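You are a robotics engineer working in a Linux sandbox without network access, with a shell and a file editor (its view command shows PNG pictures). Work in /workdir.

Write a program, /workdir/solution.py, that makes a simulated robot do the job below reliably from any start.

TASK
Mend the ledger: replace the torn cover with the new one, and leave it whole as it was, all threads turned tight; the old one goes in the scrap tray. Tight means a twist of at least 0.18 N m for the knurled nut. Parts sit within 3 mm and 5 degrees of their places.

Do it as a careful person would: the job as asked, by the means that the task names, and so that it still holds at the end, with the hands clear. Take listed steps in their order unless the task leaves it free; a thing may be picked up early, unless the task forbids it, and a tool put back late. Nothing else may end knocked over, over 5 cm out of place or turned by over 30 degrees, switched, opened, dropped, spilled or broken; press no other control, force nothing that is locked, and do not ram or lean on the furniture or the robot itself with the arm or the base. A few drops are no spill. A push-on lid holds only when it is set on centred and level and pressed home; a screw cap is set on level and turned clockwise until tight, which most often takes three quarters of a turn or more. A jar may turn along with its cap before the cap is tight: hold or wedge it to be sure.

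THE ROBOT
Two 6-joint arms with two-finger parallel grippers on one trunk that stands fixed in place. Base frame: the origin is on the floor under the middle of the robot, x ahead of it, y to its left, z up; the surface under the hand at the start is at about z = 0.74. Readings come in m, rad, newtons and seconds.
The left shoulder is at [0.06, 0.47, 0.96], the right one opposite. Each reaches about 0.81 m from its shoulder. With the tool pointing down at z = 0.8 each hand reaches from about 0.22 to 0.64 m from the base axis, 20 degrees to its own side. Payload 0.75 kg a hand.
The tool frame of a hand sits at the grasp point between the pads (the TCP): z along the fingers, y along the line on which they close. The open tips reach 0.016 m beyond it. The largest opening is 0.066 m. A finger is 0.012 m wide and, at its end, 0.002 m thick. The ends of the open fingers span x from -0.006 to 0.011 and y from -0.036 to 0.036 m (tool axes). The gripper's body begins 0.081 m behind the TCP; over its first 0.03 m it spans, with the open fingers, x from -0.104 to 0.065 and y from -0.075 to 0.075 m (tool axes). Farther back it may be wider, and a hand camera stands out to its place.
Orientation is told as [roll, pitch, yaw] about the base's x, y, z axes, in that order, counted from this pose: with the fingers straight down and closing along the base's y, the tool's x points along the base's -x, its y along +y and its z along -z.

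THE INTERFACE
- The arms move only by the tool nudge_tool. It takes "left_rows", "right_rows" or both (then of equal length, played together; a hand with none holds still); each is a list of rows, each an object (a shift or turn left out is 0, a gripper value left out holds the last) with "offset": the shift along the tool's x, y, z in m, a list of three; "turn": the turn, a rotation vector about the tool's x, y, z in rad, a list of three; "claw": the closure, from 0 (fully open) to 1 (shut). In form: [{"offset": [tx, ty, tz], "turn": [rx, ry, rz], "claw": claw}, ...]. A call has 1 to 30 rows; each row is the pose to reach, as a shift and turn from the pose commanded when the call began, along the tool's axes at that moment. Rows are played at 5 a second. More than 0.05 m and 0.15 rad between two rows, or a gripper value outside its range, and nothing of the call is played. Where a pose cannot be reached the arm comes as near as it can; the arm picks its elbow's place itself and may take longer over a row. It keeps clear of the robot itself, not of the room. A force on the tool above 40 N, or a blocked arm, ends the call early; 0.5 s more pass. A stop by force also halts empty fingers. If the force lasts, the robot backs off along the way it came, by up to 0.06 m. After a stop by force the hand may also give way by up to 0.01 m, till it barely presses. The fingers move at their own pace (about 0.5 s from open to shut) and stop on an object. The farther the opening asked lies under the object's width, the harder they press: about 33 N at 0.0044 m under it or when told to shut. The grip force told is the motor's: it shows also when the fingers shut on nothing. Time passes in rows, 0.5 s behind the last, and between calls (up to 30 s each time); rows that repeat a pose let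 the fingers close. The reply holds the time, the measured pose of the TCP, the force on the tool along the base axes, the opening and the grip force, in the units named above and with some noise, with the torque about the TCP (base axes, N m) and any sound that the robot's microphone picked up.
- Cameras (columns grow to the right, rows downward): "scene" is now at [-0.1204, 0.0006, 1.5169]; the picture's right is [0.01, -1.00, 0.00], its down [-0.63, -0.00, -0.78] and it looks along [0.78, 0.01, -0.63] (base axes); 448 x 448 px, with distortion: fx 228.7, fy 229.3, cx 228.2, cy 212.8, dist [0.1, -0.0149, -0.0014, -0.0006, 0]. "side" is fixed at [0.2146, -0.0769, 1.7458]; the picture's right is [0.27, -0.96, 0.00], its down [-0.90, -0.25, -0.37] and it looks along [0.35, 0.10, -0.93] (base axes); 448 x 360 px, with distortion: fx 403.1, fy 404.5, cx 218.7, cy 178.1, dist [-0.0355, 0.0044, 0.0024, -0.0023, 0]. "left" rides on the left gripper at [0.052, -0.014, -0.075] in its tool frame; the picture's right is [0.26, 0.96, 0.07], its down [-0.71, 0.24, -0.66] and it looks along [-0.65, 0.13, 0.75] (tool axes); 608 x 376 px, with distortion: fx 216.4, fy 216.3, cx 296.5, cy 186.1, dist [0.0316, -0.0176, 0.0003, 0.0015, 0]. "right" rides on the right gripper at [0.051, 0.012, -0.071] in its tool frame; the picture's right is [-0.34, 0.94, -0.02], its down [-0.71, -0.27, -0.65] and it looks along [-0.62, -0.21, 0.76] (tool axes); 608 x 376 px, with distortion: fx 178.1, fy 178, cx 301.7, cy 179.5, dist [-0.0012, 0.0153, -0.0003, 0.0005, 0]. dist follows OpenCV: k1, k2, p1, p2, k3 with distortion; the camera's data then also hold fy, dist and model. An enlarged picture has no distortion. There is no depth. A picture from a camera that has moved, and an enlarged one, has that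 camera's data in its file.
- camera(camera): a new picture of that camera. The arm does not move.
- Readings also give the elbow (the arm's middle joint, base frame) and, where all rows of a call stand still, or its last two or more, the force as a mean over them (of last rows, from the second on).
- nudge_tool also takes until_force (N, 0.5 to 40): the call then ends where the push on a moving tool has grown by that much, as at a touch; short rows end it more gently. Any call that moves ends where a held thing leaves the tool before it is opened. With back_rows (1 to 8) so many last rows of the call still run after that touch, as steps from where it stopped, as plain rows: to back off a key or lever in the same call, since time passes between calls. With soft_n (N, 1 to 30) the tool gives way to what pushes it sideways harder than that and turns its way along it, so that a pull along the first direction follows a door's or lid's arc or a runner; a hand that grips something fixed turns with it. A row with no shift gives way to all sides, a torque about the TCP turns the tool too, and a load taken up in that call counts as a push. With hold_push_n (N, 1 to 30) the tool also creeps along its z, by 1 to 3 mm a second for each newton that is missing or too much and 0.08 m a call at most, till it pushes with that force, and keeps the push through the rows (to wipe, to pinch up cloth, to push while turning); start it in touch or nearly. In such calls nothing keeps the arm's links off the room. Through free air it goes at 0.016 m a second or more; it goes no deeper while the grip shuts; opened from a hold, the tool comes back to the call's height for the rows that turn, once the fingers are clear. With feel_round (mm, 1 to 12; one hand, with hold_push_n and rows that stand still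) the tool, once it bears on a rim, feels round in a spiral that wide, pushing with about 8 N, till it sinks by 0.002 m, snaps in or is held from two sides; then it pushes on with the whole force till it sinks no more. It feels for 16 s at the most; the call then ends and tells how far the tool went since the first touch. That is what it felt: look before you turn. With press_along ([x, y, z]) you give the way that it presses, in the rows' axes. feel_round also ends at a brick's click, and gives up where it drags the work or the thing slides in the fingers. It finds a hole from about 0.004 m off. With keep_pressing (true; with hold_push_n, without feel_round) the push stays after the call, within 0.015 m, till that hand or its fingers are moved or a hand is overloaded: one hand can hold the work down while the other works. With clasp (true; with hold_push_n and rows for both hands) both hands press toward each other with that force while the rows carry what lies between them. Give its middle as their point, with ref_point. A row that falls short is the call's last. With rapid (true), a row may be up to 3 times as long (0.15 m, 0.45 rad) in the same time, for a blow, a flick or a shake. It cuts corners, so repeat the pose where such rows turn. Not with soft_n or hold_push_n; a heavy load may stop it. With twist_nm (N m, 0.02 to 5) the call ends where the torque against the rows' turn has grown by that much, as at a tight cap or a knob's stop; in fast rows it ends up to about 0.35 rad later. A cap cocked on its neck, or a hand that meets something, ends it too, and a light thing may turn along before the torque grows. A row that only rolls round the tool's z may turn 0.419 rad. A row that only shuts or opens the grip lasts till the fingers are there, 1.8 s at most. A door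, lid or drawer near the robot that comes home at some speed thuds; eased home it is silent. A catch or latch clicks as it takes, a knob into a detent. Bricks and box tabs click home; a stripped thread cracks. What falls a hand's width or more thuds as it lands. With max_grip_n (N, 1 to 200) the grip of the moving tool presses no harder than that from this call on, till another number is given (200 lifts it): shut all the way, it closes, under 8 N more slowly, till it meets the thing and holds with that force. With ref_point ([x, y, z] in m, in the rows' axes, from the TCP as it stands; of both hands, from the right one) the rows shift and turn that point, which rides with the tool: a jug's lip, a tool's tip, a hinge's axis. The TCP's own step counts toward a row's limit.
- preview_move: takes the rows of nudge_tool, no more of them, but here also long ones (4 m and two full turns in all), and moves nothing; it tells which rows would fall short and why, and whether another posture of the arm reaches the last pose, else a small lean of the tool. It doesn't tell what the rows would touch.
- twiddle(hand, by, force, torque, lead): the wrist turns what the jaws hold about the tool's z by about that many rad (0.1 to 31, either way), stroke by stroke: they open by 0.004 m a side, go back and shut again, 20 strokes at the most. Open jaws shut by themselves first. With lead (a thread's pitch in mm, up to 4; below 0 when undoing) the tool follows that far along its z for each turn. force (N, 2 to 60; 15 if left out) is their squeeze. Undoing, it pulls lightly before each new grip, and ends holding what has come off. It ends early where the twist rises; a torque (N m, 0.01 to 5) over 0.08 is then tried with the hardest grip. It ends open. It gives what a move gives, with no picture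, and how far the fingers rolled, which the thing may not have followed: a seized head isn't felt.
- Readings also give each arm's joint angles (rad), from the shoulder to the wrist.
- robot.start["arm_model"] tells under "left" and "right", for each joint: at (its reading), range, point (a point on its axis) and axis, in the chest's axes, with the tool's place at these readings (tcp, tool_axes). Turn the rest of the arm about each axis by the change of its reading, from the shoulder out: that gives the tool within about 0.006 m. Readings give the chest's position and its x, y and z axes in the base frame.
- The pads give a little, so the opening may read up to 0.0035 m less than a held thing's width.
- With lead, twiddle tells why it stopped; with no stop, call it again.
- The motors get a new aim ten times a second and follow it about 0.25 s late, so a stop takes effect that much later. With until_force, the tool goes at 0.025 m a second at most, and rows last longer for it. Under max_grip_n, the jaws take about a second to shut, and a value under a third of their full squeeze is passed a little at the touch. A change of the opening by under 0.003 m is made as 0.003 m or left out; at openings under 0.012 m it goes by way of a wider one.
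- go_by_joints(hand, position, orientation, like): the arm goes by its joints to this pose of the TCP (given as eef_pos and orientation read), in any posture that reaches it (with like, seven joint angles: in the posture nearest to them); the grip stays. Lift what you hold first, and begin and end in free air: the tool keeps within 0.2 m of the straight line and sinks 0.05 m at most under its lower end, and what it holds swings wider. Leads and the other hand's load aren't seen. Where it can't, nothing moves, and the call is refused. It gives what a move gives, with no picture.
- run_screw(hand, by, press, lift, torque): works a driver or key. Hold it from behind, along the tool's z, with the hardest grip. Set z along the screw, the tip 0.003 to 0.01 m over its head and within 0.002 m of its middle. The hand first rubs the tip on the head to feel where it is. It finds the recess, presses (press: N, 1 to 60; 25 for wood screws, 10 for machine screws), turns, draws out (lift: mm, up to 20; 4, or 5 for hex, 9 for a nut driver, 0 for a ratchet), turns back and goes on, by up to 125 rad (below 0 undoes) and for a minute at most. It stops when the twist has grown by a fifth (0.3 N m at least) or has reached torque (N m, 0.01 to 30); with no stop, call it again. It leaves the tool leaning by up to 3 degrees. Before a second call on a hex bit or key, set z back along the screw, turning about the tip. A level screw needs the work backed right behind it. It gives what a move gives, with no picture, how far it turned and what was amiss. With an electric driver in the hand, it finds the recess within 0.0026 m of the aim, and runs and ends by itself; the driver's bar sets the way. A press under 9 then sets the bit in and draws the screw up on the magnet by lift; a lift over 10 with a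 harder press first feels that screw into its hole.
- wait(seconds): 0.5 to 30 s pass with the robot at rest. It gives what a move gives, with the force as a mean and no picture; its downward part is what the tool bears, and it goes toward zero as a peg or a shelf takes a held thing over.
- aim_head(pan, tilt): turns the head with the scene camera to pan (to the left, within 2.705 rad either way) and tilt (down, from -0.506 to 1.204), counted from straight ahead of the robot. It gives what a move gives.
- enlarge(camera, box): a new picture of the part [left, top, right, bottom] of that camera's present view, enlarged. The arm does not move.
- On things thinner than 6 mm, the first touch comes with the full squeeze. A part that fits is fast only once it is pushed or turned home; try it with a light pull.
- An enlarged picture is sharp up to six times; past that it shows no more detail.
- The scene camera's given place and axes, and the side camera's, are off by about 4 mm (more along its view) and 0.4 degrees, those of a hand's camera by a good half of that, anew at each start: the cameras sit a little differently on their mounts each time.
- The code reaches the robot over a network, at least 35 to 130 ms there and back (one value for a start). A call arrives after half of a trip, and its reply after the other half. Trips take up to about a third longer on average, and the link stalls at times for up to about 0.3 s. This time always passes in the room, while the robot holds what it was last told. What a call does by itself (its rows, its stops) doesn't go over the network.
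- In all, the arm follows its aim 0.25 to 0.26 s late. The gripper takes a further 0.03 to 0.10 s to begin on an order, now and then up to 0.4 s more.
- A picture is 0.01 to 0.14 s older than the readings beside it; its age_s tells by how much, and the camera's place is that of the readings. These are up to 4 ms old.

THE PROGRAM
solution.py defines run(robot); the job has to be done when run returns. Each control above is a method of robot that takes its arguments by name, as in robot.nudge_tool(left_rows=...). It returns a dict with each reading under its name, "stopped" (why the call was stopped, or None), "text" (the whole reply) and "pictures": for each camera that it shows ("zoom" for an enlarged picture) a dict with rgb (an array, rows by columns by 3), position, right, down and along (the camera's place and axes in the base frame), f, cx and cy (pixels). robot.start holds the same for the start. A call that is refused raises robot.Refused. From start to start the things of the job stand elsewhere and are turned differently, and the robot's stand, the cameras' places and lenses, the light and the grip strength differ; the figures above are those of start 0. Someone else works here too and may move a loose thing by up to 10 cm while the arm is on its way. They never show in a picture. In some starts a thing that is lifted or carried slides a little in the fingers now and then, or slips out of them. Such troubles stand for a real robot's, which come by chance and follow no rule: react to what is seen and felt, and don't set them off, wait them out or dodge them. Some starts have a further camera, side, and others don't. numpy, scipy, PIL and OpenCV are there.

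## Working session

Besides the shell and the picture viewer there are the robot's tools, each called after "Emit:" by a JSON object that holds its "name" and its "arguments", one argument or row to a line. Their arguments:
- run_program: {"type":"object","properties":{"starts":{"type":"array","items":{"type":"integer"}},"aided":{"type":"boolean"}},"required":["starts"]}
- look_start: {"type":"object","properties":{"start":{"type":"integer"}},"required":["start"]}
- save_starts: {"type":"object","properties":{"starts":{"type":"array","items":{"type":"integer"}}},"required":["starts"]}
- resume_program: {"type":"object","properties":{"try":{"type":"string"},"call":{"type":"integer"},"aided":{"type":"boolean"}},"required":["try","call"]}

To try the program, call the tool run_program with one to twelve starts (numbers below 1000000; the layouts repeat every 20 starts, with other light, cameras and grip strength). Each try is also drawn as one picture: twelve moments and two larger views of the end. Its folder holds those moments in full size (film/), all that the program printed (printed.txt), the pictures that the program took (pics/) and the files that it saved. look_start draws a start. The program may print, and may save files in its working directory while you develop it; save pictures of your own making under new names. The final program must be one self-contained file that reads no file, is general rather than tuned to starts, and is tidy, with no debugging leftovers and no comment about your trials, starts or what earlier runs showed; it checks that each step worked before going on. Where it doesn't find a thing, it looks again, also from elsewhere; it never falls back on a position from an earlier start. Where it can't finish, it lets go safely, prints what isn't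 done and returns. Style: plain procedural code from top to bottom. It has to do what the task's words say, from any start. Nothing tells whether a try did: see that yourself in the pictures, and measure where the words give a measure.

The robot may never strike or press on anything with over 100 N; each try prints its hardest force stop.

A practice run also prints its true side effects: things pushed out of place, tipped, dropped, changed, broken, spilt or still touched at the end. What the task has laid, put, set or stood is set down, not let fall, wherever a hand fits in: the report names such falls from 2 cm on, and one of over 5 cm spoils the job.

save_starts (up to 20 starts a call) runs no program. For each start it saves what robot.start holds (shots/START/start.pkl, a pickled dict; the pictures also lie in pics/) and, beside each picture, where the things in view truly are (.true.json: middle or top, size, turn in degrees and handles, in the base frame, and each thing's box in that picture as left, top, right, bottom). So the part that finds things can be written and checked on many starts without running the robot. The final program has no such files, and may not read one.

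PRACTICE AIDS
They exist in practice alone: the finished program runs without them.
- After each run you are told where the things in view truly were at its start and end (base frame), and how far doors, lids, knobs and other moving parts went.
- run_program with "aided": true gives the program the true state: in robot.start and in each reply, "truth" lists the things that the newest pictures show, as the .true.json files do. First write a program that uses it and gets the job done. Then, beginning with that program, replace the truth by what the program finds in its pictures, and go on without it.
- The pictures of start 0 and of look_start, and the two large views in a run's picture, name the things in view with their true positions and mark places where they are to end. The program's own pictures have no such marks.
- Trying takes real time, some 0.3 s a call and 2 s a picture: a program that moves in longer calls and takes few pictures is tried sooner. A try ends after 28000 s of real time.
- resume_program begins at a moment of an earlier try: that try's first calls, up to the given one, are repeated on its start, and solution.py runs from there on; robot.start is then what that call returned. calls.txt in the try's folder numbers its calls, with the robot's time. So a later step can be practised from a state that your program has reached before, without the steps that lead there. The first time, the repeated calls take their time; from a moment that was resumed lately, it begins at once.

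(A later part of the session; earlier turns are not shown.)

```bash
cd /workdir/dev && wc -l src/*.py && cat src/a_geometry.py src/b_shapes.py
```

```text
   75 src/a_geometry.py
   65 src/b_shapes.py
  235 src/c_vision.py
  129 src/d_arm.py
  126 src/e_motion.py
  145 src/f_find.py
   93 src/g_calibrate.py
  116 src/h_handling.py
   38 src/i_room.py
  215 src/j_steps.py
 1237 total
"""Mend the ledger: swap its torn cover for the new one and screw it shut again.

Poses are 4 x 4 matrices in the base frame. The frame of a cover and of the
ledger lies under the middle of the spine, with x along the spine, y toward the
free edge of the board and z up.
"""
import cv2
import numpy as np
from scipy.linalg import expm
from scipy.optimize import least_squares
from scipy.spatial.transform import Rotation

UP = np.array([0.0, 0.0, 1.0])


# ---------------------------------------------------------------- geometry

def pose_of(shift=(0, 0, 0), turn=(0, 0, 0)):
    pose = np.eye(4)
    pose[:3, :3] = cv2.Rodrigues(np.array(turn, float))[0]
    pose[:3, 3] = shift
    return pose


def at(x=0.0, y=0.0, z=0.0):
    return pose_of((x, y, z))


def about(x=0.0, y=0.0, z=0.0):
    return pose_of(turn=(x, y, z))


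def inv(pose):
    return np.linalg.inv(pose)


def norm(vectors):
    return np.linalg.norm(vectors, axis=-1)


def unit(vectors):
    return vectors / (norm(vectors)[..., None] + 1e-12)


def carry(pose, points):
    return np.asarray(points) @ pose[:3, :3].T + pose[:3, 3]


def turn_of(pose):
    return Rotation.from_matrix(pose[:3, :3]).as_rotvec()


def yaw_of(pose):
    return np.arctan2(pose[1, 0], pose[0, 0])


def tilt_of(pose):
    return np.arccos(np.clip(pose[2, 2], -1, 1))


def wrap(angle):
    return (angle + np.pi) % (2 * np.pi) - np.pi


def level(pose):
    return at(*pose[:3, 3]) @ about(z=yaw_of(pose))


def between(first, last, share):
    step = inv(first) @ last
    return first @ pose_of(share * step[:3, 3], share * turn_of(step))


DOWN = about(y=np.pi)


# ---------------------------------------------------------------- the things

POST_X = (-0.062, 0.062)
BLOCK_TOP = 0.031
SPINE_TOP = 0.016
NUT_TOP = 0.0145
THREAD_START = 0.0055
POST_TIP = 0.0095
TRAY_RIM = 0.0375
COVER_MIDDLE = (0.0, 0.064, 0.0)

GREY = (140, 140, 140)
BRASS = (205, 160, 45)
RED = (125, 35, 42)
BROWN = (138, 102, 76)
CREAM = (190, 172, 135)


def block(x0, x1, y0, y1, z0, z1):
    return np.array([(x, y, z) for x in (x0, x1) for y in (y0, y1) for z in (z0, z1)])


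def drum(radius, z0, z1):
    angles = np.arange(32) * np.pi / 16
    return np.array([(radius * np.cos(a), radius * np.sin(a), z) for a in angles for z in (z0, z1)])


def cover_shape(board, border, label, spine, patches):
    top = 0.004
    parts = [(block(-0.1125, 0.1125, 0.0, 0.144, 0, top), board, 1),
             (block(-0.102, 0.102, 0.026, 0.134, top, top), border, 0),
             (block(-0.0931, 0.0932, 0.0351, 0.125, top, top), board, 0.5),
             (block(-0.0598, -0.0392, 0.0426, 0.1175, top, top), label, 1)]
    parts += [(np.array([(x, y, top) for x, y in patch]), label, 0) for patch in patches]
    parts += [(block(-0.1121, 0.1121, -0.016, 0.016, 0, SPINE_TOP), spine, 1),
              (block(-0.1121, 0.1121, 0.016, 0.0165, top, SPINE_TOP), spine, 0)]
    parts += [(drum(0.0036, SPINE_TOP, SPINE_TOP) + (x, 0, 0), (22, 18, 18), 1) for x in POST_X]
    return parts


# A shape is a list of convex parts from the bottom up: corners, colour, weight of its outline.
SHAPES = {
    "tray": [(block(-0.14, 0.14, -0.112, 0.112, 0, TRAY_RIM), (108, 108, 109), 0.1),
             (block(-0.14, 0.14, -0.112, 0.112, TRAY_RIM, TRAY_RIM), GREY, 0.5),
             (block(-0.137, 0.137, -0.109, 0.109, TRAY_RIM, TRAY_RIM), (108, 108, 109), 1)],
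    "new": cover_shape(RED, (175, 100, 62), (228, 222, 210), (62, 54, 54), []),
    "torn": cover_shape(BROWN, (148, 120, 80), CREAM, (114, 95, 82),
                        [[(0.1125, 0.144), (0.1125, 0.075), (0.01, 0.144)],
                         [(-0.1125, 0.144), (-0.1125, 0.108), (-0.07, 0.144)]]),
    "ledger": [(block(-0.1125, 0.1125, -0.016, 0.144, 0, 0.004), (95, 35, 45), 0.5),
               (block(-0.109, 0.109, -0.0157, 0.139, 0.004, BLOCK_TOP), (185, 175, 158), 0.5)],
}
for index in (0, 1):
    for kind, foot in (("tip", 0.0), ("post", -SPINE_TOP)):
        SHAPES[f"{kind}{index}"] = [(np.vstack([drum(0.003, foot, 0.0075), drum(0.00185, 0, POST_TIP)]), BRASS, 0.4)]
    SHAPES[f"nut{index}"] = [(np.vstack([drum(0.0133, 0.0005, 0.0118), drum(0.0113, 0, NUT_TOP)]), BRASS, 0.4)]

place = {}
size = {name: np.ones(3) for name in SHAPES}

LABELS = {"tray": "scrap tray", "new": "new cover", "torn": "torn cover", "ledger": "ledger",
          "post0": "first post", "post1": "second post", "tip0": "first post's tip", "tip1": "second post's tip",
          "nut0": "first nut", "nut1": "second nut"}
```

```bash
cd /workdir/dev && cat src/d_arm.py src/e_motion.py
```

```text
# ---------------------------------------------------------------- the arms

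SHOULDER = {"left": np.array([0.06, 0.47, 0.96]), "right": np.array([0.06, -0.47, 0.96])}
UPPER_ARM = (0.05955, 0.0, 0.3)
FOREARM = 0.3
WRIST = 0.19974

# What separates a reading from the truth, each at its likely extent: the arm's footing (6),
# the joints' zeros (6), the sag of shoulder and elbow (2) and the camera's mount (6).
FLAW_SPREAD = np.array([0.01] * 3 + [0.006] * 3 + [0.012, 0.02, 0.02, 0.035, 0.035, 0.035]
                       + [0.01] * 2 + [0.002, 0.002, 0.004] + [0.004] * 3)
flaws = {hand: np.zeros(len(FLAW_SPREAD)) for hand in SHOULDER}
readings = {}


def tool_pose(hand, joints):
    return (pose_of(SHOULDER[hand], joints[0] * UP) @ about(y=joints[1])
            @ pose_of(UPPER_ARM, (0, joints[2], 0)) @ pose_of(FOREARM * UP, joints[3] * UP)
            @ about(y=joints[4]) @ pose_of(WRIST * UP, joints[5] * UP))


def wrist_from_shoulder(hand, pose):
    return pose[..., :3, 3] - WRIST * pose[..., :3, 2] - SHOULDER[hand]


def joints_for(hand, pose):
    x, y, z = wrist_from_shoulder(hand, pose)
    upper, crook = norm(UPPER_ARM), np.arctan2(UPPER_ARM[0], UPPER_ARM[2])
    bend = np.arccos(min((x * x + y * y + z * z - upper ** 2 - FOREARM ** 2) / (2 * upper * FOREARM), 1))
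    swing = np.arctan2(y, x)
    lean = np.arctan2(np.hypot(x, y), z) - np.arctan2(FOREARM * np.sin(bend), upper + FOREARM * np.cos(bend))
    rest = about(y=-lean - bend) @ about(z=-swing) @ pose
    return np.array([swing, lean - crook, bend + crook, np.arctan2(rest[1, 2], rest[0, 2]),
                     tilt_of(rest), np.arctan2(rest[2, 1], -rest[2, 0])])


def joint_flaws(flaw, joints):
    forearm = np.sin(joints[1] + joints[2])
    return flaw[6:12] + np.array([0, flaw[12] * (np.sin(joints[1] + 0.2) + 0.5 * forearm), flaw[13] * forearm, 0, 0, 0])


def true_pose(hand, read, flaw):
    joints = joints_for(hand, read)
    return pose_of(flaw[:3], flaw[3:6]) @ tool_pose(hand, joints + joint_flaws(flaw, joints))


def read_joints(hand, pose):
    """The joint readings at which the hand truly has this pose."""
    flaw = flaws[hand]
    joints = joints_for(hand, inv(pose_of(flaw[:3], flaw[3:6])) @ pose)
    return joints - joint_flaws(flaw, joints - joint_flaws(flaw, joints))


def read_pose(hand):
    roll, pitch, yaw = readings[hand + "_orientation"]
    return at(*readings[hand + "_eef_pos"]) @ about(z=yaw) @ about(y=pitch) @ about(x=roll) @ DOWN


def hand_pose(hand):
    return true_pose(hand, read_pose(hand), flaws[hand])


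def opening(hand):
    return readings[hand + "_gripper_width"]


def camera_pose(hand, view, flaw):
    return true_pose(hand, view["read"], flaw) @ view["mount"] @ pose_of(flaw[14:17], flaw[17:])


def hand_view(hand, picture):
    """A hand camera's picture at its true pose, with the fingers masked out."""
    view = view_of(picture)
    view["read"] = read_pose(hand)
    view["mount"] = inv(view["read"]) @ view["pose"]
    view["pose"] = camera_pose(hand, view, flaws[hand])
    finger = np.vstack([block(-0.008, 0.013, -0.002, 0.005, 0.018, 0.018),
                        block(-0.016, 0.021, -0.002, 0.04, -0.03, -0.07)])
    carriage = block(-0.02, 0.021, 0, 0.075, -0.055, -0.075)
    for corners in (finger, carriage):
        for side in (-1, 1):
            spots = pixels(view, (corners + (0, opening(hand) / 2, 0)) * (1, side, 1), view["mount"])
            cv2.fillConvexPoly(view["clear"], cv2.convexHull(spots.astype(np.int32)), 0)
    return view


def sightings(view, names, shift, turn):
    """The edge points found in a view whose own pose is in doubt: on the things, and in the picture."""
    places, share, count = fit([view], names, freedom(view["pose"], [shift] * 3, [turn] * 3), place)
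    if share < 0.45 or count < 20:
        return None
    edges = expected_edges(view, names, places)
    gaps, found = match_edges(view, edges, 3)
    return {"view": view, "share": share, "name": edges["name"], "normal": edges["normal"],
            "point": carry(place[names[0]] @ inv(places[names[0]]), edges["point"]),
            "spot": pixels(view, edges["point"]) + gaps[:, None] * edges["normal"],
            "weight": found * np.sqrt(0.1 * edges["weight"]) / edge_noise(edges)}


def solve_flaws(hand, seen, groups):
    """Find the arm's flaws and the things' places that explain all sightings at once."""
    splits = np.cumsum([len(FLAW_SPREAD)] + [len(ways) for _, ways in groups])

    def misses(unknowns):
        flaw, *amounts = np.split(unknowns, splits)
        motions = {name: np.eye(4) for name in place}
        for (names, ways), amount in zip(groups, amounts):
            motions = moved(motions, names, ways, amount)
        result = []
        for sight in seen:
            points = sight["point"].copy()
            for name, motion in motions.items():
                points[sight["name"] == name] = carry(motion, points[sight["name"] == name])
            spots = pixels(sight["view"], points, camera_pose(hand, sight["view"], flaw * FLAW_SPREAD))
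            result.append(((spots - sight["spot"]) * sight["normal"]).sum(1) * sight["weight"])
        return result

    def softened(unknowns):
        miss = np.concatenate(misses(unknowns))
        return np.r_[miss / (1 + (miss / 0.5) ** 2) ** 0.3, unknowns]

    unknowns = least_squares(softened, np.zeros(splits[-1]), ftol=1e-4, max_nfev=60).x
    flaw, *amounts = np.split(unknowns, splits)
    flaws[hand] = flaw * FLAW_SPREAD
    for (names, ways), amount in zip(groups, amounts):
        accept(moved(place, names, ways, amount))
    return [np.median(abs(miss[miss != 0])) for miss in misses(unknowns)]


# ---------------------------------------------------------------- moving

FRICTION = np.array([0.0035, 0.012, 0.009, 0.005, 0.003, 0.007])
STIFFNESS = np.array([120.0, 240.0, 200.0, 45.0, 45.0, 18.0])
FULL_OPENING = 0.066
command = {}
held = {}


class Trouble(Exception):
    """A step has not worked."""


def act(control, **arguments):
    reply = control(**arguments)
    readings.update(reply)
    for hand, (name, grip) in held.items():
        place[name] = hand_pose(hand) @ grip
    return reply


def sag(joints):
    """How far its own weight bends the arm's joints past their aim."""
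    forearm = np.sin(joints[1] + joints[2])
    return np.array([0, 0.0167 * (np.sin(joints[1] + 0.2) + 0.5 * forearm), 0.01 * forearm, 0, 0, 0])


def leverage(hand, joints):
    """How the tool shifts and turns with each joint."""
    now = tool_pose(hand, joints)
    nearby = [tool_pose(hand, joints + 0.001 * one) for one in np.eye(6)]
    return np.transpose([np.r_[near[:3, 3] - now[:3, 3], turn_of(near @ inv(now))] for near in nearby]) / 0.001


def travel(robot, hand, pose):
    """Go through free air to a pose, roughly."""
    joints = read_joints(hand, pose)
    goal = tool_pose(hand, joints - sag(joints))
    angles = Rotation.from_matrix((goal @ DOWN)[:3, :3]).as_euler("xyz")
    act(robot.go_by_joints, hand=hand, position=goal[:3, 3].tolist(), orientation=angles.tolist())
    command[hand] = goal


def play(robot, hand, goals, claws=None, **options):
    """Command these poses row by row; tells why the rows were stopped, or None."""
    for first in range(0, len(goals), 30):
        steps = [inv(command[hand]) @ goal for goal in goals[first:first + 30]]
        rows = [{"offset": step[:3, 3].tolist(), "turn": turn_of(step).tolist()} for step in steps]
        for row, claw in zip(rows, (claws or [])[first:]):
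            if claw is not None:
                row["claw"] = claw
        reply = act(robot.nudge_tool, **{hand + "_rows": rows}, **options)
        command[hand] = command[hand] @ steps[-1]
        if reply["stopped"]:
            joints = joints_for(hand, read_pose(hand))
            command[hand] = tool_pose(hand, joints - sag(joints))
            if "twist_nm" not in options:
                raise Trouble(f"the {hand} hand was stopped: {reply['stopped']}")
            return reply["stopped"]
    return None


def follow(robot, hand, path, push=(0, 0, 0), **options):
    """Run the joints along a path, each led by as much as its friction, its weight and the push hold it back."""
    path = np.array([joints_for(hand, read_pose(hand)), *path])
    goals = []
    for k, joints in enumerate(path):
        heading = path[min(k + 2, len(path) - 1)] - path[max(k - 2, 0)]
        lead = FRICTION * np.clip(heading / 0.0015, -1, 1) + push @ leverage(hand, joints)[:3] / STIFFNESS
        goals.append(tool_pose(hand, joints + lead - sag(joints)))
    return play(robot, hand, goals, **options)


def glide(robot, hand, *poses, pace=0.02, **options):
    """Move in straight lines through the poses, by pace metres a row."""
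    path, last = [], hand_pose(hand)
    for pose in poses:
        step = inv(last) @ pose
        count = int(max(norm(step[:3, 3]) / pace, norm(turn_of(step)) / min(5 * pace, 0.1))) + 1
        path += [read_joints(hand, between(last, pose, (k + 1) / count)) for k in range(count)]
        last = pose
    return follow(robot, hand, path, **options)


def miss_of(hand, pose):
    now = hand_pose(hand)
    return np.r_[pose[:3, 3] - now[:3, 3], turn_of(pose @ inv(now))]


def creep(robot, hand, *poses, pace=0.003, **options):
    """Small moves that spare the arm's two stickiest joints, at the price of a slight lean."""
    joints = joints_for(hand, read_pose(hand))
    effect = leverage(hand, joints)[np.ix_([0, 1, 2, 5], [1, 3, 4, 5])]
    path, last = [], np.zeros(4)
    for pose in poses:
        miss = miss_of(hand, pose)[[0, 1, 2, 5]]
        for step in np.linspace(last, miss, int(norm((miss - last)[:3]) / pace) + 2)[1:]:
            path.append(joints + np.insert(np.linalg.solve(effect, step), [0, 1], 0))
        last = miss
    return follow(robot, hand, path, **options)


def settle(robot, hand, pose, within=0.001):
    """Creep up to a pose till the hand is close enough."""
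    for _ in range(4):
        if norm(miss_of(hand, pose)[:3] * (1, 1, 0.7)) > within:
            creep(robot, hand, pose)


def set_opening(robot, hand, width):
    """Stop pushing on whatever the hand touches, and then work the fingers."""
    joints = joints_for(hand, read_pose(hand))
    rest = tool_pose(hand, joints - sag(joints))
    play(robot, hand, [rest] * 3, [None, None, 1 - width / FULL_OPENING])


def facing(hand, spot, roll=0.0):
    """The hand straight down at a spot, with its last joint at roll."""
    x, y, _ = spot - SHOULDER[hand]
    return at(*spot) @ about(z=np.arctan2(y, x) - roll) @ DOWN


def park(robot, hand):
    travel(robot, hand, facing(hand, SHOULDER[hand] * (1, 1.1, 1) + (0.22, 0, 0.08)))
```

```bash
cd /workdir/dev && cat src/h_handling.py src/i_room.py src/j_steps.py
```

```text
# ---------------------------------------------------------------- handling

CARRY_HEIGHT = 0.105
SPINE_GRIP = 0.022
SPINE_OPENING = 0.052
NUT_GRIP = 0.0195
NUT_OPENING = 0.044
STROKE = 2.85


def look(robot, hand, names, shift=0.004, turn=0.03, rise=0.0005, lean=0.003):
    """Check and correct the place of things in a new picture from the hand."""
    view = steady_view(robot, hand)
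    middle = at(*corners_of(names).mean(0)) @ about(z=yaw_of(place[names[0]]))
    for wider in (1, 3):
        ways = freedom(middle, (wider * shift, wider * shift, rise), (lean, lean, wider * turn))
        places, share, count = fit([view], names, ways, place)
        if share > 0.45 and count > 15:
            accept(places)
            return view
    raise Trouble(f"the {LABELS[names[0]]} isn't where it was")


def brass_view(robot, camera, view, points):
    """A close view that shows only how yellow things are, which the glints on brass hardly change."""
    view = snap(robot, camera, view, points)
    yellow = view["tone"] @ np.float32([0.5, 0.5, -1])
    view["tone"] = 5 + yellow[..., None] * np.float32([1, 1, -2]) / 3
    for key in ("tone", "clear"):
        view[key] = cv2.resize(view[key], None, fx=1 / 3, fy=1 / 3, interpolation=cv2.INTER_AREA)
    view["focal"], view["middle"] = view["focal"] / 3, (view["middle"] - 1) / 3
    return view


def see_brass(robot, view, name, doubt=0.003):
    """Check and correct the place of a nut or a post, at its known height, in the right hand's view."""
    margins = 1.5 * doubt * block(-1, 1, -1, 1, 0, 0)
    close = brass_view(robot, "right", view, np.vstack([corners_of([name]) + margin for margin in margins]))
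    places, share, count = fit([close], [name], freedom(place[name], (doubt, doubt, 0.002)), place)
    if share < 0.5 or count < 3:
        raise Trouble(f"the {LABELS[name]} isn't where it should be")
    was, now = corners_of([name]).mean(0), corners_of([name], places).mean(0)
    place[name] = at(*shadow(now, view["pose"][:3, 3], was[2]) - was[:2]) @ place[name]


def raised(pose, height=CARRY_HEIGHT):
    """The pose, at least this high over the table."""
    return at(z=max(table["height"] + height - pose[2, 3], 0)) @ pose


def move_over(robot, hand, pose):
    """Up, across and down to a pose."""
    if hand in held:
        glide(robot, hand, raised(hand_pose(hand)), raised(pose), pose, pace=0.016)
        return
    if hand_pose(hand)[2, 3] < table["height"] + CARRY_HEIGHT:
        glide(robot, hand, raised(hand_pose(hand), 0.12))
    travel(robot, hand, raised(pose, 0.13))
    glide(robot, hand, pose)


def note_grip(hand, name):
    held[hand] = (name, inv(hand_pose(hand)) @ place[name])


def grip(robot, hand, name):
    """Shut the fingers on a nut or a cover's spine."""
    set_opening(robot, hand, 0)
    check_grip(hand, name)
    note_grip(hand, name)


def check_grip(hand, name):
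    width = (0.0258 if name.startswith("nut") else 0.0325) * size[name][0]
    if abs(opening(hand) - width) > 0.004:
        raise Trouble(f"the fingers don't have the {LABELS[name]}")


def let_go(robot, hand, width):
    held.pop(hand, None)
    set_opening(robot, hand, width)


def holding_at(hand, pose):
    """The hand's pose that gives what it holds this pose."""
    return pose @ inv(held[hand][1])


def touch_down(robot, hand, pose):
    """Lower the hand to a pose and on, till what it holds bears on something."""
    glide(robot, hand, at(z=0.006) @ pose, pace=0.008)
    for depth in np.arange(0.003, 0.016, 0.003):
        goal = at(z=-depth) @ pose
        creep(robot, hand, goal)
        if miss_of(hand, goal)[2] < -0.0022:
            follow(robot, hand, [])
            return
    raise Trouble(f"nothing bears the {LABELS[held[hand][0]]}")


def circle_down(robot, seat, first, last, radius, twist=0.0):
    """Sink from one height over a seat to another in widening circles, so that a hole finds its post."""
    turns = [at(share * radius * np.cos(k), share * radius * np.sin(k), first + share * (last - first))
             @ seat @ about(z=twist * np.sin(0.6 * k)) for k, share in enumerate(np.linspace(0.15, 1, 22))]
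    creep(robot, "right", *turns, at(z=last - 0.0005) @ seat, pace=0.004)


def roll(robot, angle, width=None, rise=0.0, **options):
    """Work the right hand's fingers, then turn its last joint to an angle."""
    start = command["right"]
    angle -= joints_for("right", start)[5]
    count = int(abs(angle) / 0.4) + 1
    goals = [start @ at(z=-rise * k / count) @ about(z=angle * k / count) for k in range(count + 1)]
    return play(robot, "right", goals, [None if width is None else 1 - width / FULL_OPENING], **options)


# ---------------------------------------------------------------- room on the table

def gap_to(name, points, pose=None):
    """How far points lie from a thing's footprint; below zero inside it."""
    corners = SHAPES[name][0][0][:, :2] * size[name][:2]
    pose = place[name] if pose is None else pose
    local = (points[..., :2] - pose[:2, 3]) @ level(pose)[:2, :2]
    beyond = np.maximum(corners.min(0) - local, local - corners.max(0))
    return norm(np.maximum(beyond, 0)) + np.minimum(beyond.max(-1), 0)


def map_room():
    """Map how far each spot is from the table's edge and from foreign things, and from these alone."""
    known = np.zeros(MAP_SHAPE, np.uint8)
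    for _, ring, _, _ in outlines(place, table["view"]["pose"][:3, 3]):
        paint(known, ring, 1)
    free = cv2.morphologyEx(table["bare"] | cv2.dilate(known, np.ones((9, 9))), cv2.MORPH_CLOSE, np.ones((5, 5)))
    before = np.uint8(np.cumsum(table["top"], 0) < 4)
    table["room"] = CELL * cv2.distanceTransform(free & table["top"], cv2.DIST_L2, 5)
    table["headroom"] = CELL * cv2.distanceTransform(free | before, cv2.DIST_L2, 5)


def mapped(key, points):
    cells = np.clip(np.rint((points[..., :2] - MAP_CORNER) / CELL), 0, np.subtract(MAP_SHAPE, 1)).astype(int)
    return table[key][cells[..., 0], cells[..., 1]]


def spot_for_nut(name):
    """The free spot on the table that is nearest to a nut."""
    spots = np.indices(MAP_SHAPE).reshape(2, -1).T * CELL + MAP_CORNER
    reach = norm(spots - SHOULDER["right"][:2])
    margins = [mapped("room", spots) - 0.06, mapped("headroom", spots) - 0.13, reach - 0.25, 0.53 - reach]
    margins += [gap_to(other, spots) - (0.05 if other == "new" else 0.065) for other in place if other != name]
    lack = np.maximum(-np.array(margins), 0).T
    best = np.argmin(30 * norm(lack) + norm(spots - place[name][:2, 3]))
    return np.r_[spots[best], table["height"]]


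# ---------------------------------------------------------------- the nuts

def nut_over(spot):
    """The upright right hand's pose that brings the underside of the nut in it to a spot."""
    pose = facing("right", spot)
    return at(*spot - (pose @ held["right"][1])[:3, 3]) @ pose


def reach_nut(robot, name):
    """Bring the open fingers down round a nut."""
    set_opening(robot, "right", NUT_OPENING)
    move_over(robot, "right", facing("right", place[name][:3, 3] + 0.05 * UP))
    see_brass(robot, steady_view(robot, "right"), name, 0.004)
    pose = facing("right", place[name][:3, 3] + NUT_GRIP * UP)
    glide(robot, "right", at(z=0.02) @ pose, at(z=0.003) @ pose, pace=0.008)
    settle(robot, "right", pose, 0.0008)


def unscrew(robot, index):
    """Undo a nut and lift it off its post."""
    name, post = f"nut{index}", f"tip{index}"
    reach_nut(robot, name)
    for stroke in range(12):
        roll(robot, STROKE, NUT_OPENING)
        roll(robot, -STROKE, 0, rise=0.001 * (stroke < 5))
        check_grip("right", name)
        if stroke >= 6:
            low = hand_pose("right")
            creep(robot, "right", at(z=0.01) @ low)
            if miss_of("right", low)[2] < -0.007:
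                break
            creep(robot, "right", low)
    else:
        raise Trouble(f"the {LABELS[name]} doesn't come off")
    book[book.index(name)] = post
    place[post] = level(place[name])
    held["right"] = (name, at(z=low[2, 3] - place[post][2, 3] - THREAD_START) @ DOWN)
    glide(robot, "right", raised(hand_pose("right")), pace=0.008)
    roll(robot, 0)


def lay_nut_aside(robot, name):
    pose = nut_over(spot_for_nut(name))
    move_over(robot, "right", at(z=0.02) @ pose)
    touch_down(robot, "right", pose)
    place[name] = level(place[name])
    let_go(robot, "right", NUT_OPENING)


def take_nut_off(robot, index):
    if f"nut{index}" in book:
        unscrew(robot, index)
        lay_nut_aside(robot, f"nut{index}")


def set_nut_on(robot, index):
    """Fetch a nut and set it over the plain tip of its post."""
    name, post = f"nut{index}", f"tip{index}"
    reach_nut(robot, name)
    grip(robot, "right", name)
    for _ in range(5):
        move_over(robot, "right", nut_over(place[post][:3, 3] + 0.05 * UP))
        see_brass(robot, steady_view(robot, "right"), post, 0.004)
        beside = place[post][:3, 3] - 0.4 * POST_X[index] * place["ledger"][:3, 0]
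        glide(robot, "right", nut_over(beside + 0.02 * UP))
        touch_down(robot, "right", nut_over(beside))
        place[name] = at(*place[name][:2, 3], beside[2])
        note_grip("right", name)
        glide(robot, "right", nut_over(beside + 0.02 * UP), nut_over(place[post][:3, 3] + 0.05 * UP), pace=0.01)
        view = steady_view(robot, "right")
        see_brass(robot, view, name, 0.002)
        note_grip("right", name)
        see_brass(robot, view, post)
        seat = nut_over(place[post][:3, 3] + THREAD_START * UP)
        glide(robot, "right", at(z=0.01) @ seat, pace=0.008)
        settle(robot, "right", at(z=0.008) @ seat)
        circle_down(robot, seat, 0.0045, 0.0015, 0.003)
        creep(robot, "right", at(z=-0.002) @ hand_pose("right"))
        rshow('right','nut seat',seat)
        if miss_of("right", seat)[2] > -0.002:
            let_go(robot, "right", NUT_OPENING)
            book[book.index(post)] = name
            return
    raise Trouble(f"the {LABELS[name]} doesn't go on its post")


def screw_down(robot, index):
    """Turn a nut down its thread till it is tight."""
    name = f"nut{index}"
    reach_nut(robot, name)
    for stroke in range(9):
        roll(robot, -STROKE, NUT_OPENING)
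        stopped = roll(robot, STROKE, 0, rise=-0.001 * (stroke < 5), twist_nm=0.12)
        rshow('right','on'); tshow(robot,'knurled nut','new cover')
        check_grip("right", name)
        if stopped:
            break
    dbg(readings['text'][:300])
    act(robot.wait,seconds=.5); rshow('right','wait')
    for k in range(12):
        if readings['right_joint angles'][6]>2.95: break
        play(robot,'right',[command['right']@about(z=.04)]*3); rshow('right','step'); tshow(robot,'knurled nut','new cover')
    let_go(robot, "right", NUT_OPENING)
    place[name] = place[f"tip{index}"]


# ---------------------------------------------------------------- the covers

END_GRIP = 0.082
END_PITCH = 0.5


def spine_grasp(name, along=0.0, pitch=0.0):
    """A hand's pose across a cover's spine; one that leans points at the spine's middle."""
    return (place[name] @ at(along, 0, SPINE_GRIP) @ about(z=np.pi * (along > 0 and pitch > 0))
            @ about(y=-pitch) @ DOWN)


def take_cover(robot, hand, name, along=0.0, pitch=0.0, **doubts):
    set_opening(robot, hand, SPINE_OPENING)
    move_over(robot, hand, spine_grasp(name, along, pitch) @ at(z=-0.06))
    look(robot, hand, book if name in book else [name], **doubts)
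    pose = spine_grasp(name, along, pitch)
    seen = place[name]
    glide(robot, hand, pose @ at(z=-0.03), pose @ at(z=-0.002), pace=0.008)
    settle(robot, hand, pose, 0.0015)
    rshow(hand,'cover grasp',pose)
    grip(robot, hand, name)
    held[hand] = (name, inv(hand_pose(hand)) @ seen)


def see_cover_held(robot, hand):
    """See how a cover lies in the fingers."""
    name = held[hand][0]
    view = steady_view(robot, hand)
    ways = freedom(hand_pose(hand) @ at(z=0.01), (0.003, 0.001, 0.002), (0.02, 0.04, 0.02))
    places, share, _ = fit([view], [name], ways, place)
    if share < 0.45:
        raise Trouble(f"the {LABELS[name]} has shifted in the fingers")
    accept(places)
    note_grip(hand, name)
    return view


def scrap_torn_cover(robot):
    """Lift the torn cover off the posts, pass it to the left hand and lay it in the tray."""
    take_cover(robot, "right", "torn", -END_GRIP, END_PITCH)
    book[:] = ["ledger", "post0", "post1"]
    for index in (0, 1):
        place[f"post{index}"] = place.pop(f"tip{index}")
    glide(robot, "right", at(z=0.05) @ hand_pose("right"), pace=0.005)
    see_cover_held(robot, "right")
    meeting = at(0.48, 0, table["height"] + 0.085) @ about(z=np.pi / 2)
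    move_over(robot, "right", holding_at("right", meeting))
    take_cover(robot, "left", "torn", END_GRIP, END_PITCH, rise=0.004, lean=0.02)
    let_go(robot, "right", SPINE_OPENING)
    glide(robot, "right", hand_pose("right") @ at(z=-0.07))
    park(robot, "right")
    see_cover_held(robot, "left")
    tray = place["tray"]
    outward = tray[:3, 3] - SHOULDER["left"]
    tray = tray @ about(z=np.pi * (tray[:2, 0] @ outward[:2] > 0))
    spare = 0.218 * size["tray"][1] - 0.16 * size["torn"][1]
    inside = inv(place["tray"]) @ tray @ at(0, np.clip(0.036 - spare / 2, 0, spare / 2 - 0.007) - 0.064 * size["torn"][1], 0.004)
    move_over(robot, "left", holding_at("left", place["tray"] @ inside @ at(0.03, 0.11, 0.08)))
    look(robot, "left", ["tray"])
    see_cover_held(robot, "left")
    pose = holding_at("left", place["tray"] @ inside)
    glide(robot, "left", at(z=0.075) @ pose, at(z=0.045) @ pose, pace=0.012)
    touch_down(robot, "left", pose)
    rshow('left','tray',pose)
    let_go(robot, "left", opening("left") + 0.007)
    glide(robot, "left", at(z=0.08) @ hand_pose("left"), pace=0.01)
    park(robot, "left")
    tshow(robot,'torn cover','scrap tray')


def fit_new_cover(robot):
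    """Lower the new cover over the two posts."""
    posts = ["post0", "post1"]
    set_opening(robot, "right", FULL_OPENING)
    for post in posts:
        move_over(robot, "right", facing("right", place[post][:3, 3] + 0.06 * UP))
        see_brass(robot, steady_view(robot, "right"), post, 0.005)
    first, last = (place[post][:3, 3] for post in posts)
    dbg('posts',norm(last-first)/size['new'][0])
    bed = at(*(first + last) / 2 - SPINE_TOP * size["new"][0] * UP) @ about(z=np.arctan2(*(last - first)[1::-1]))
    place["ledger"] = bed @ inv(on_ledger("new"))
    take_cover(robot, "right", "new")
    move_over(robot, "right", holding_at("right", bed @ at(-0.04, 0.038, 0.045)))
    view = see_cover_held(robot, "right")
    see_brass(robot, view, "post0")
    for _ in range(4):
        seat = holding_at("right", bed)
        glide(robot, "right", at(z=0.04) @ seat, at(z=0.033) @ seat, pace=0.008)
        settle(robot, "right", at(z=0.031) @ seat)
        rshow('right','over posts',seat)
        circle_down(robot, seat, 0.027, 0.0225, 0.003, 0.012)
        rshow('right','circle1',seat); tshow(robot,'new cover','back board')
        creep(robot, "right", at(z=-0.004) @ hand_pose("right"))
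        rshow('right','circle2',seat); tshow(robot,'new cover','back board')
        if miss_of("right", seat)[2] > -0.021:
            break
        glide(robot, "right", at(z=0.04) @ seat, pace=0.005)
        see_cover_held(robot, "right")
    touch_down(robot, "right", at(*-miss_of("right", seat)[:2]) @ seat)
    rshow('right','seated',seat); tshow(robot,'new cover','back board')
    let_go(robot, "right", SPINE_OPENING)
    book[:] = ["ledger", "new", "tip0", "tip1"]
    del place["post0"], place["post1"]
    place["ledger"] = level(place["new"]) @ inv(on_ledger("new"))
    for name in book:
        place[name] = place["ledger"] @ on_ledger(name)
```

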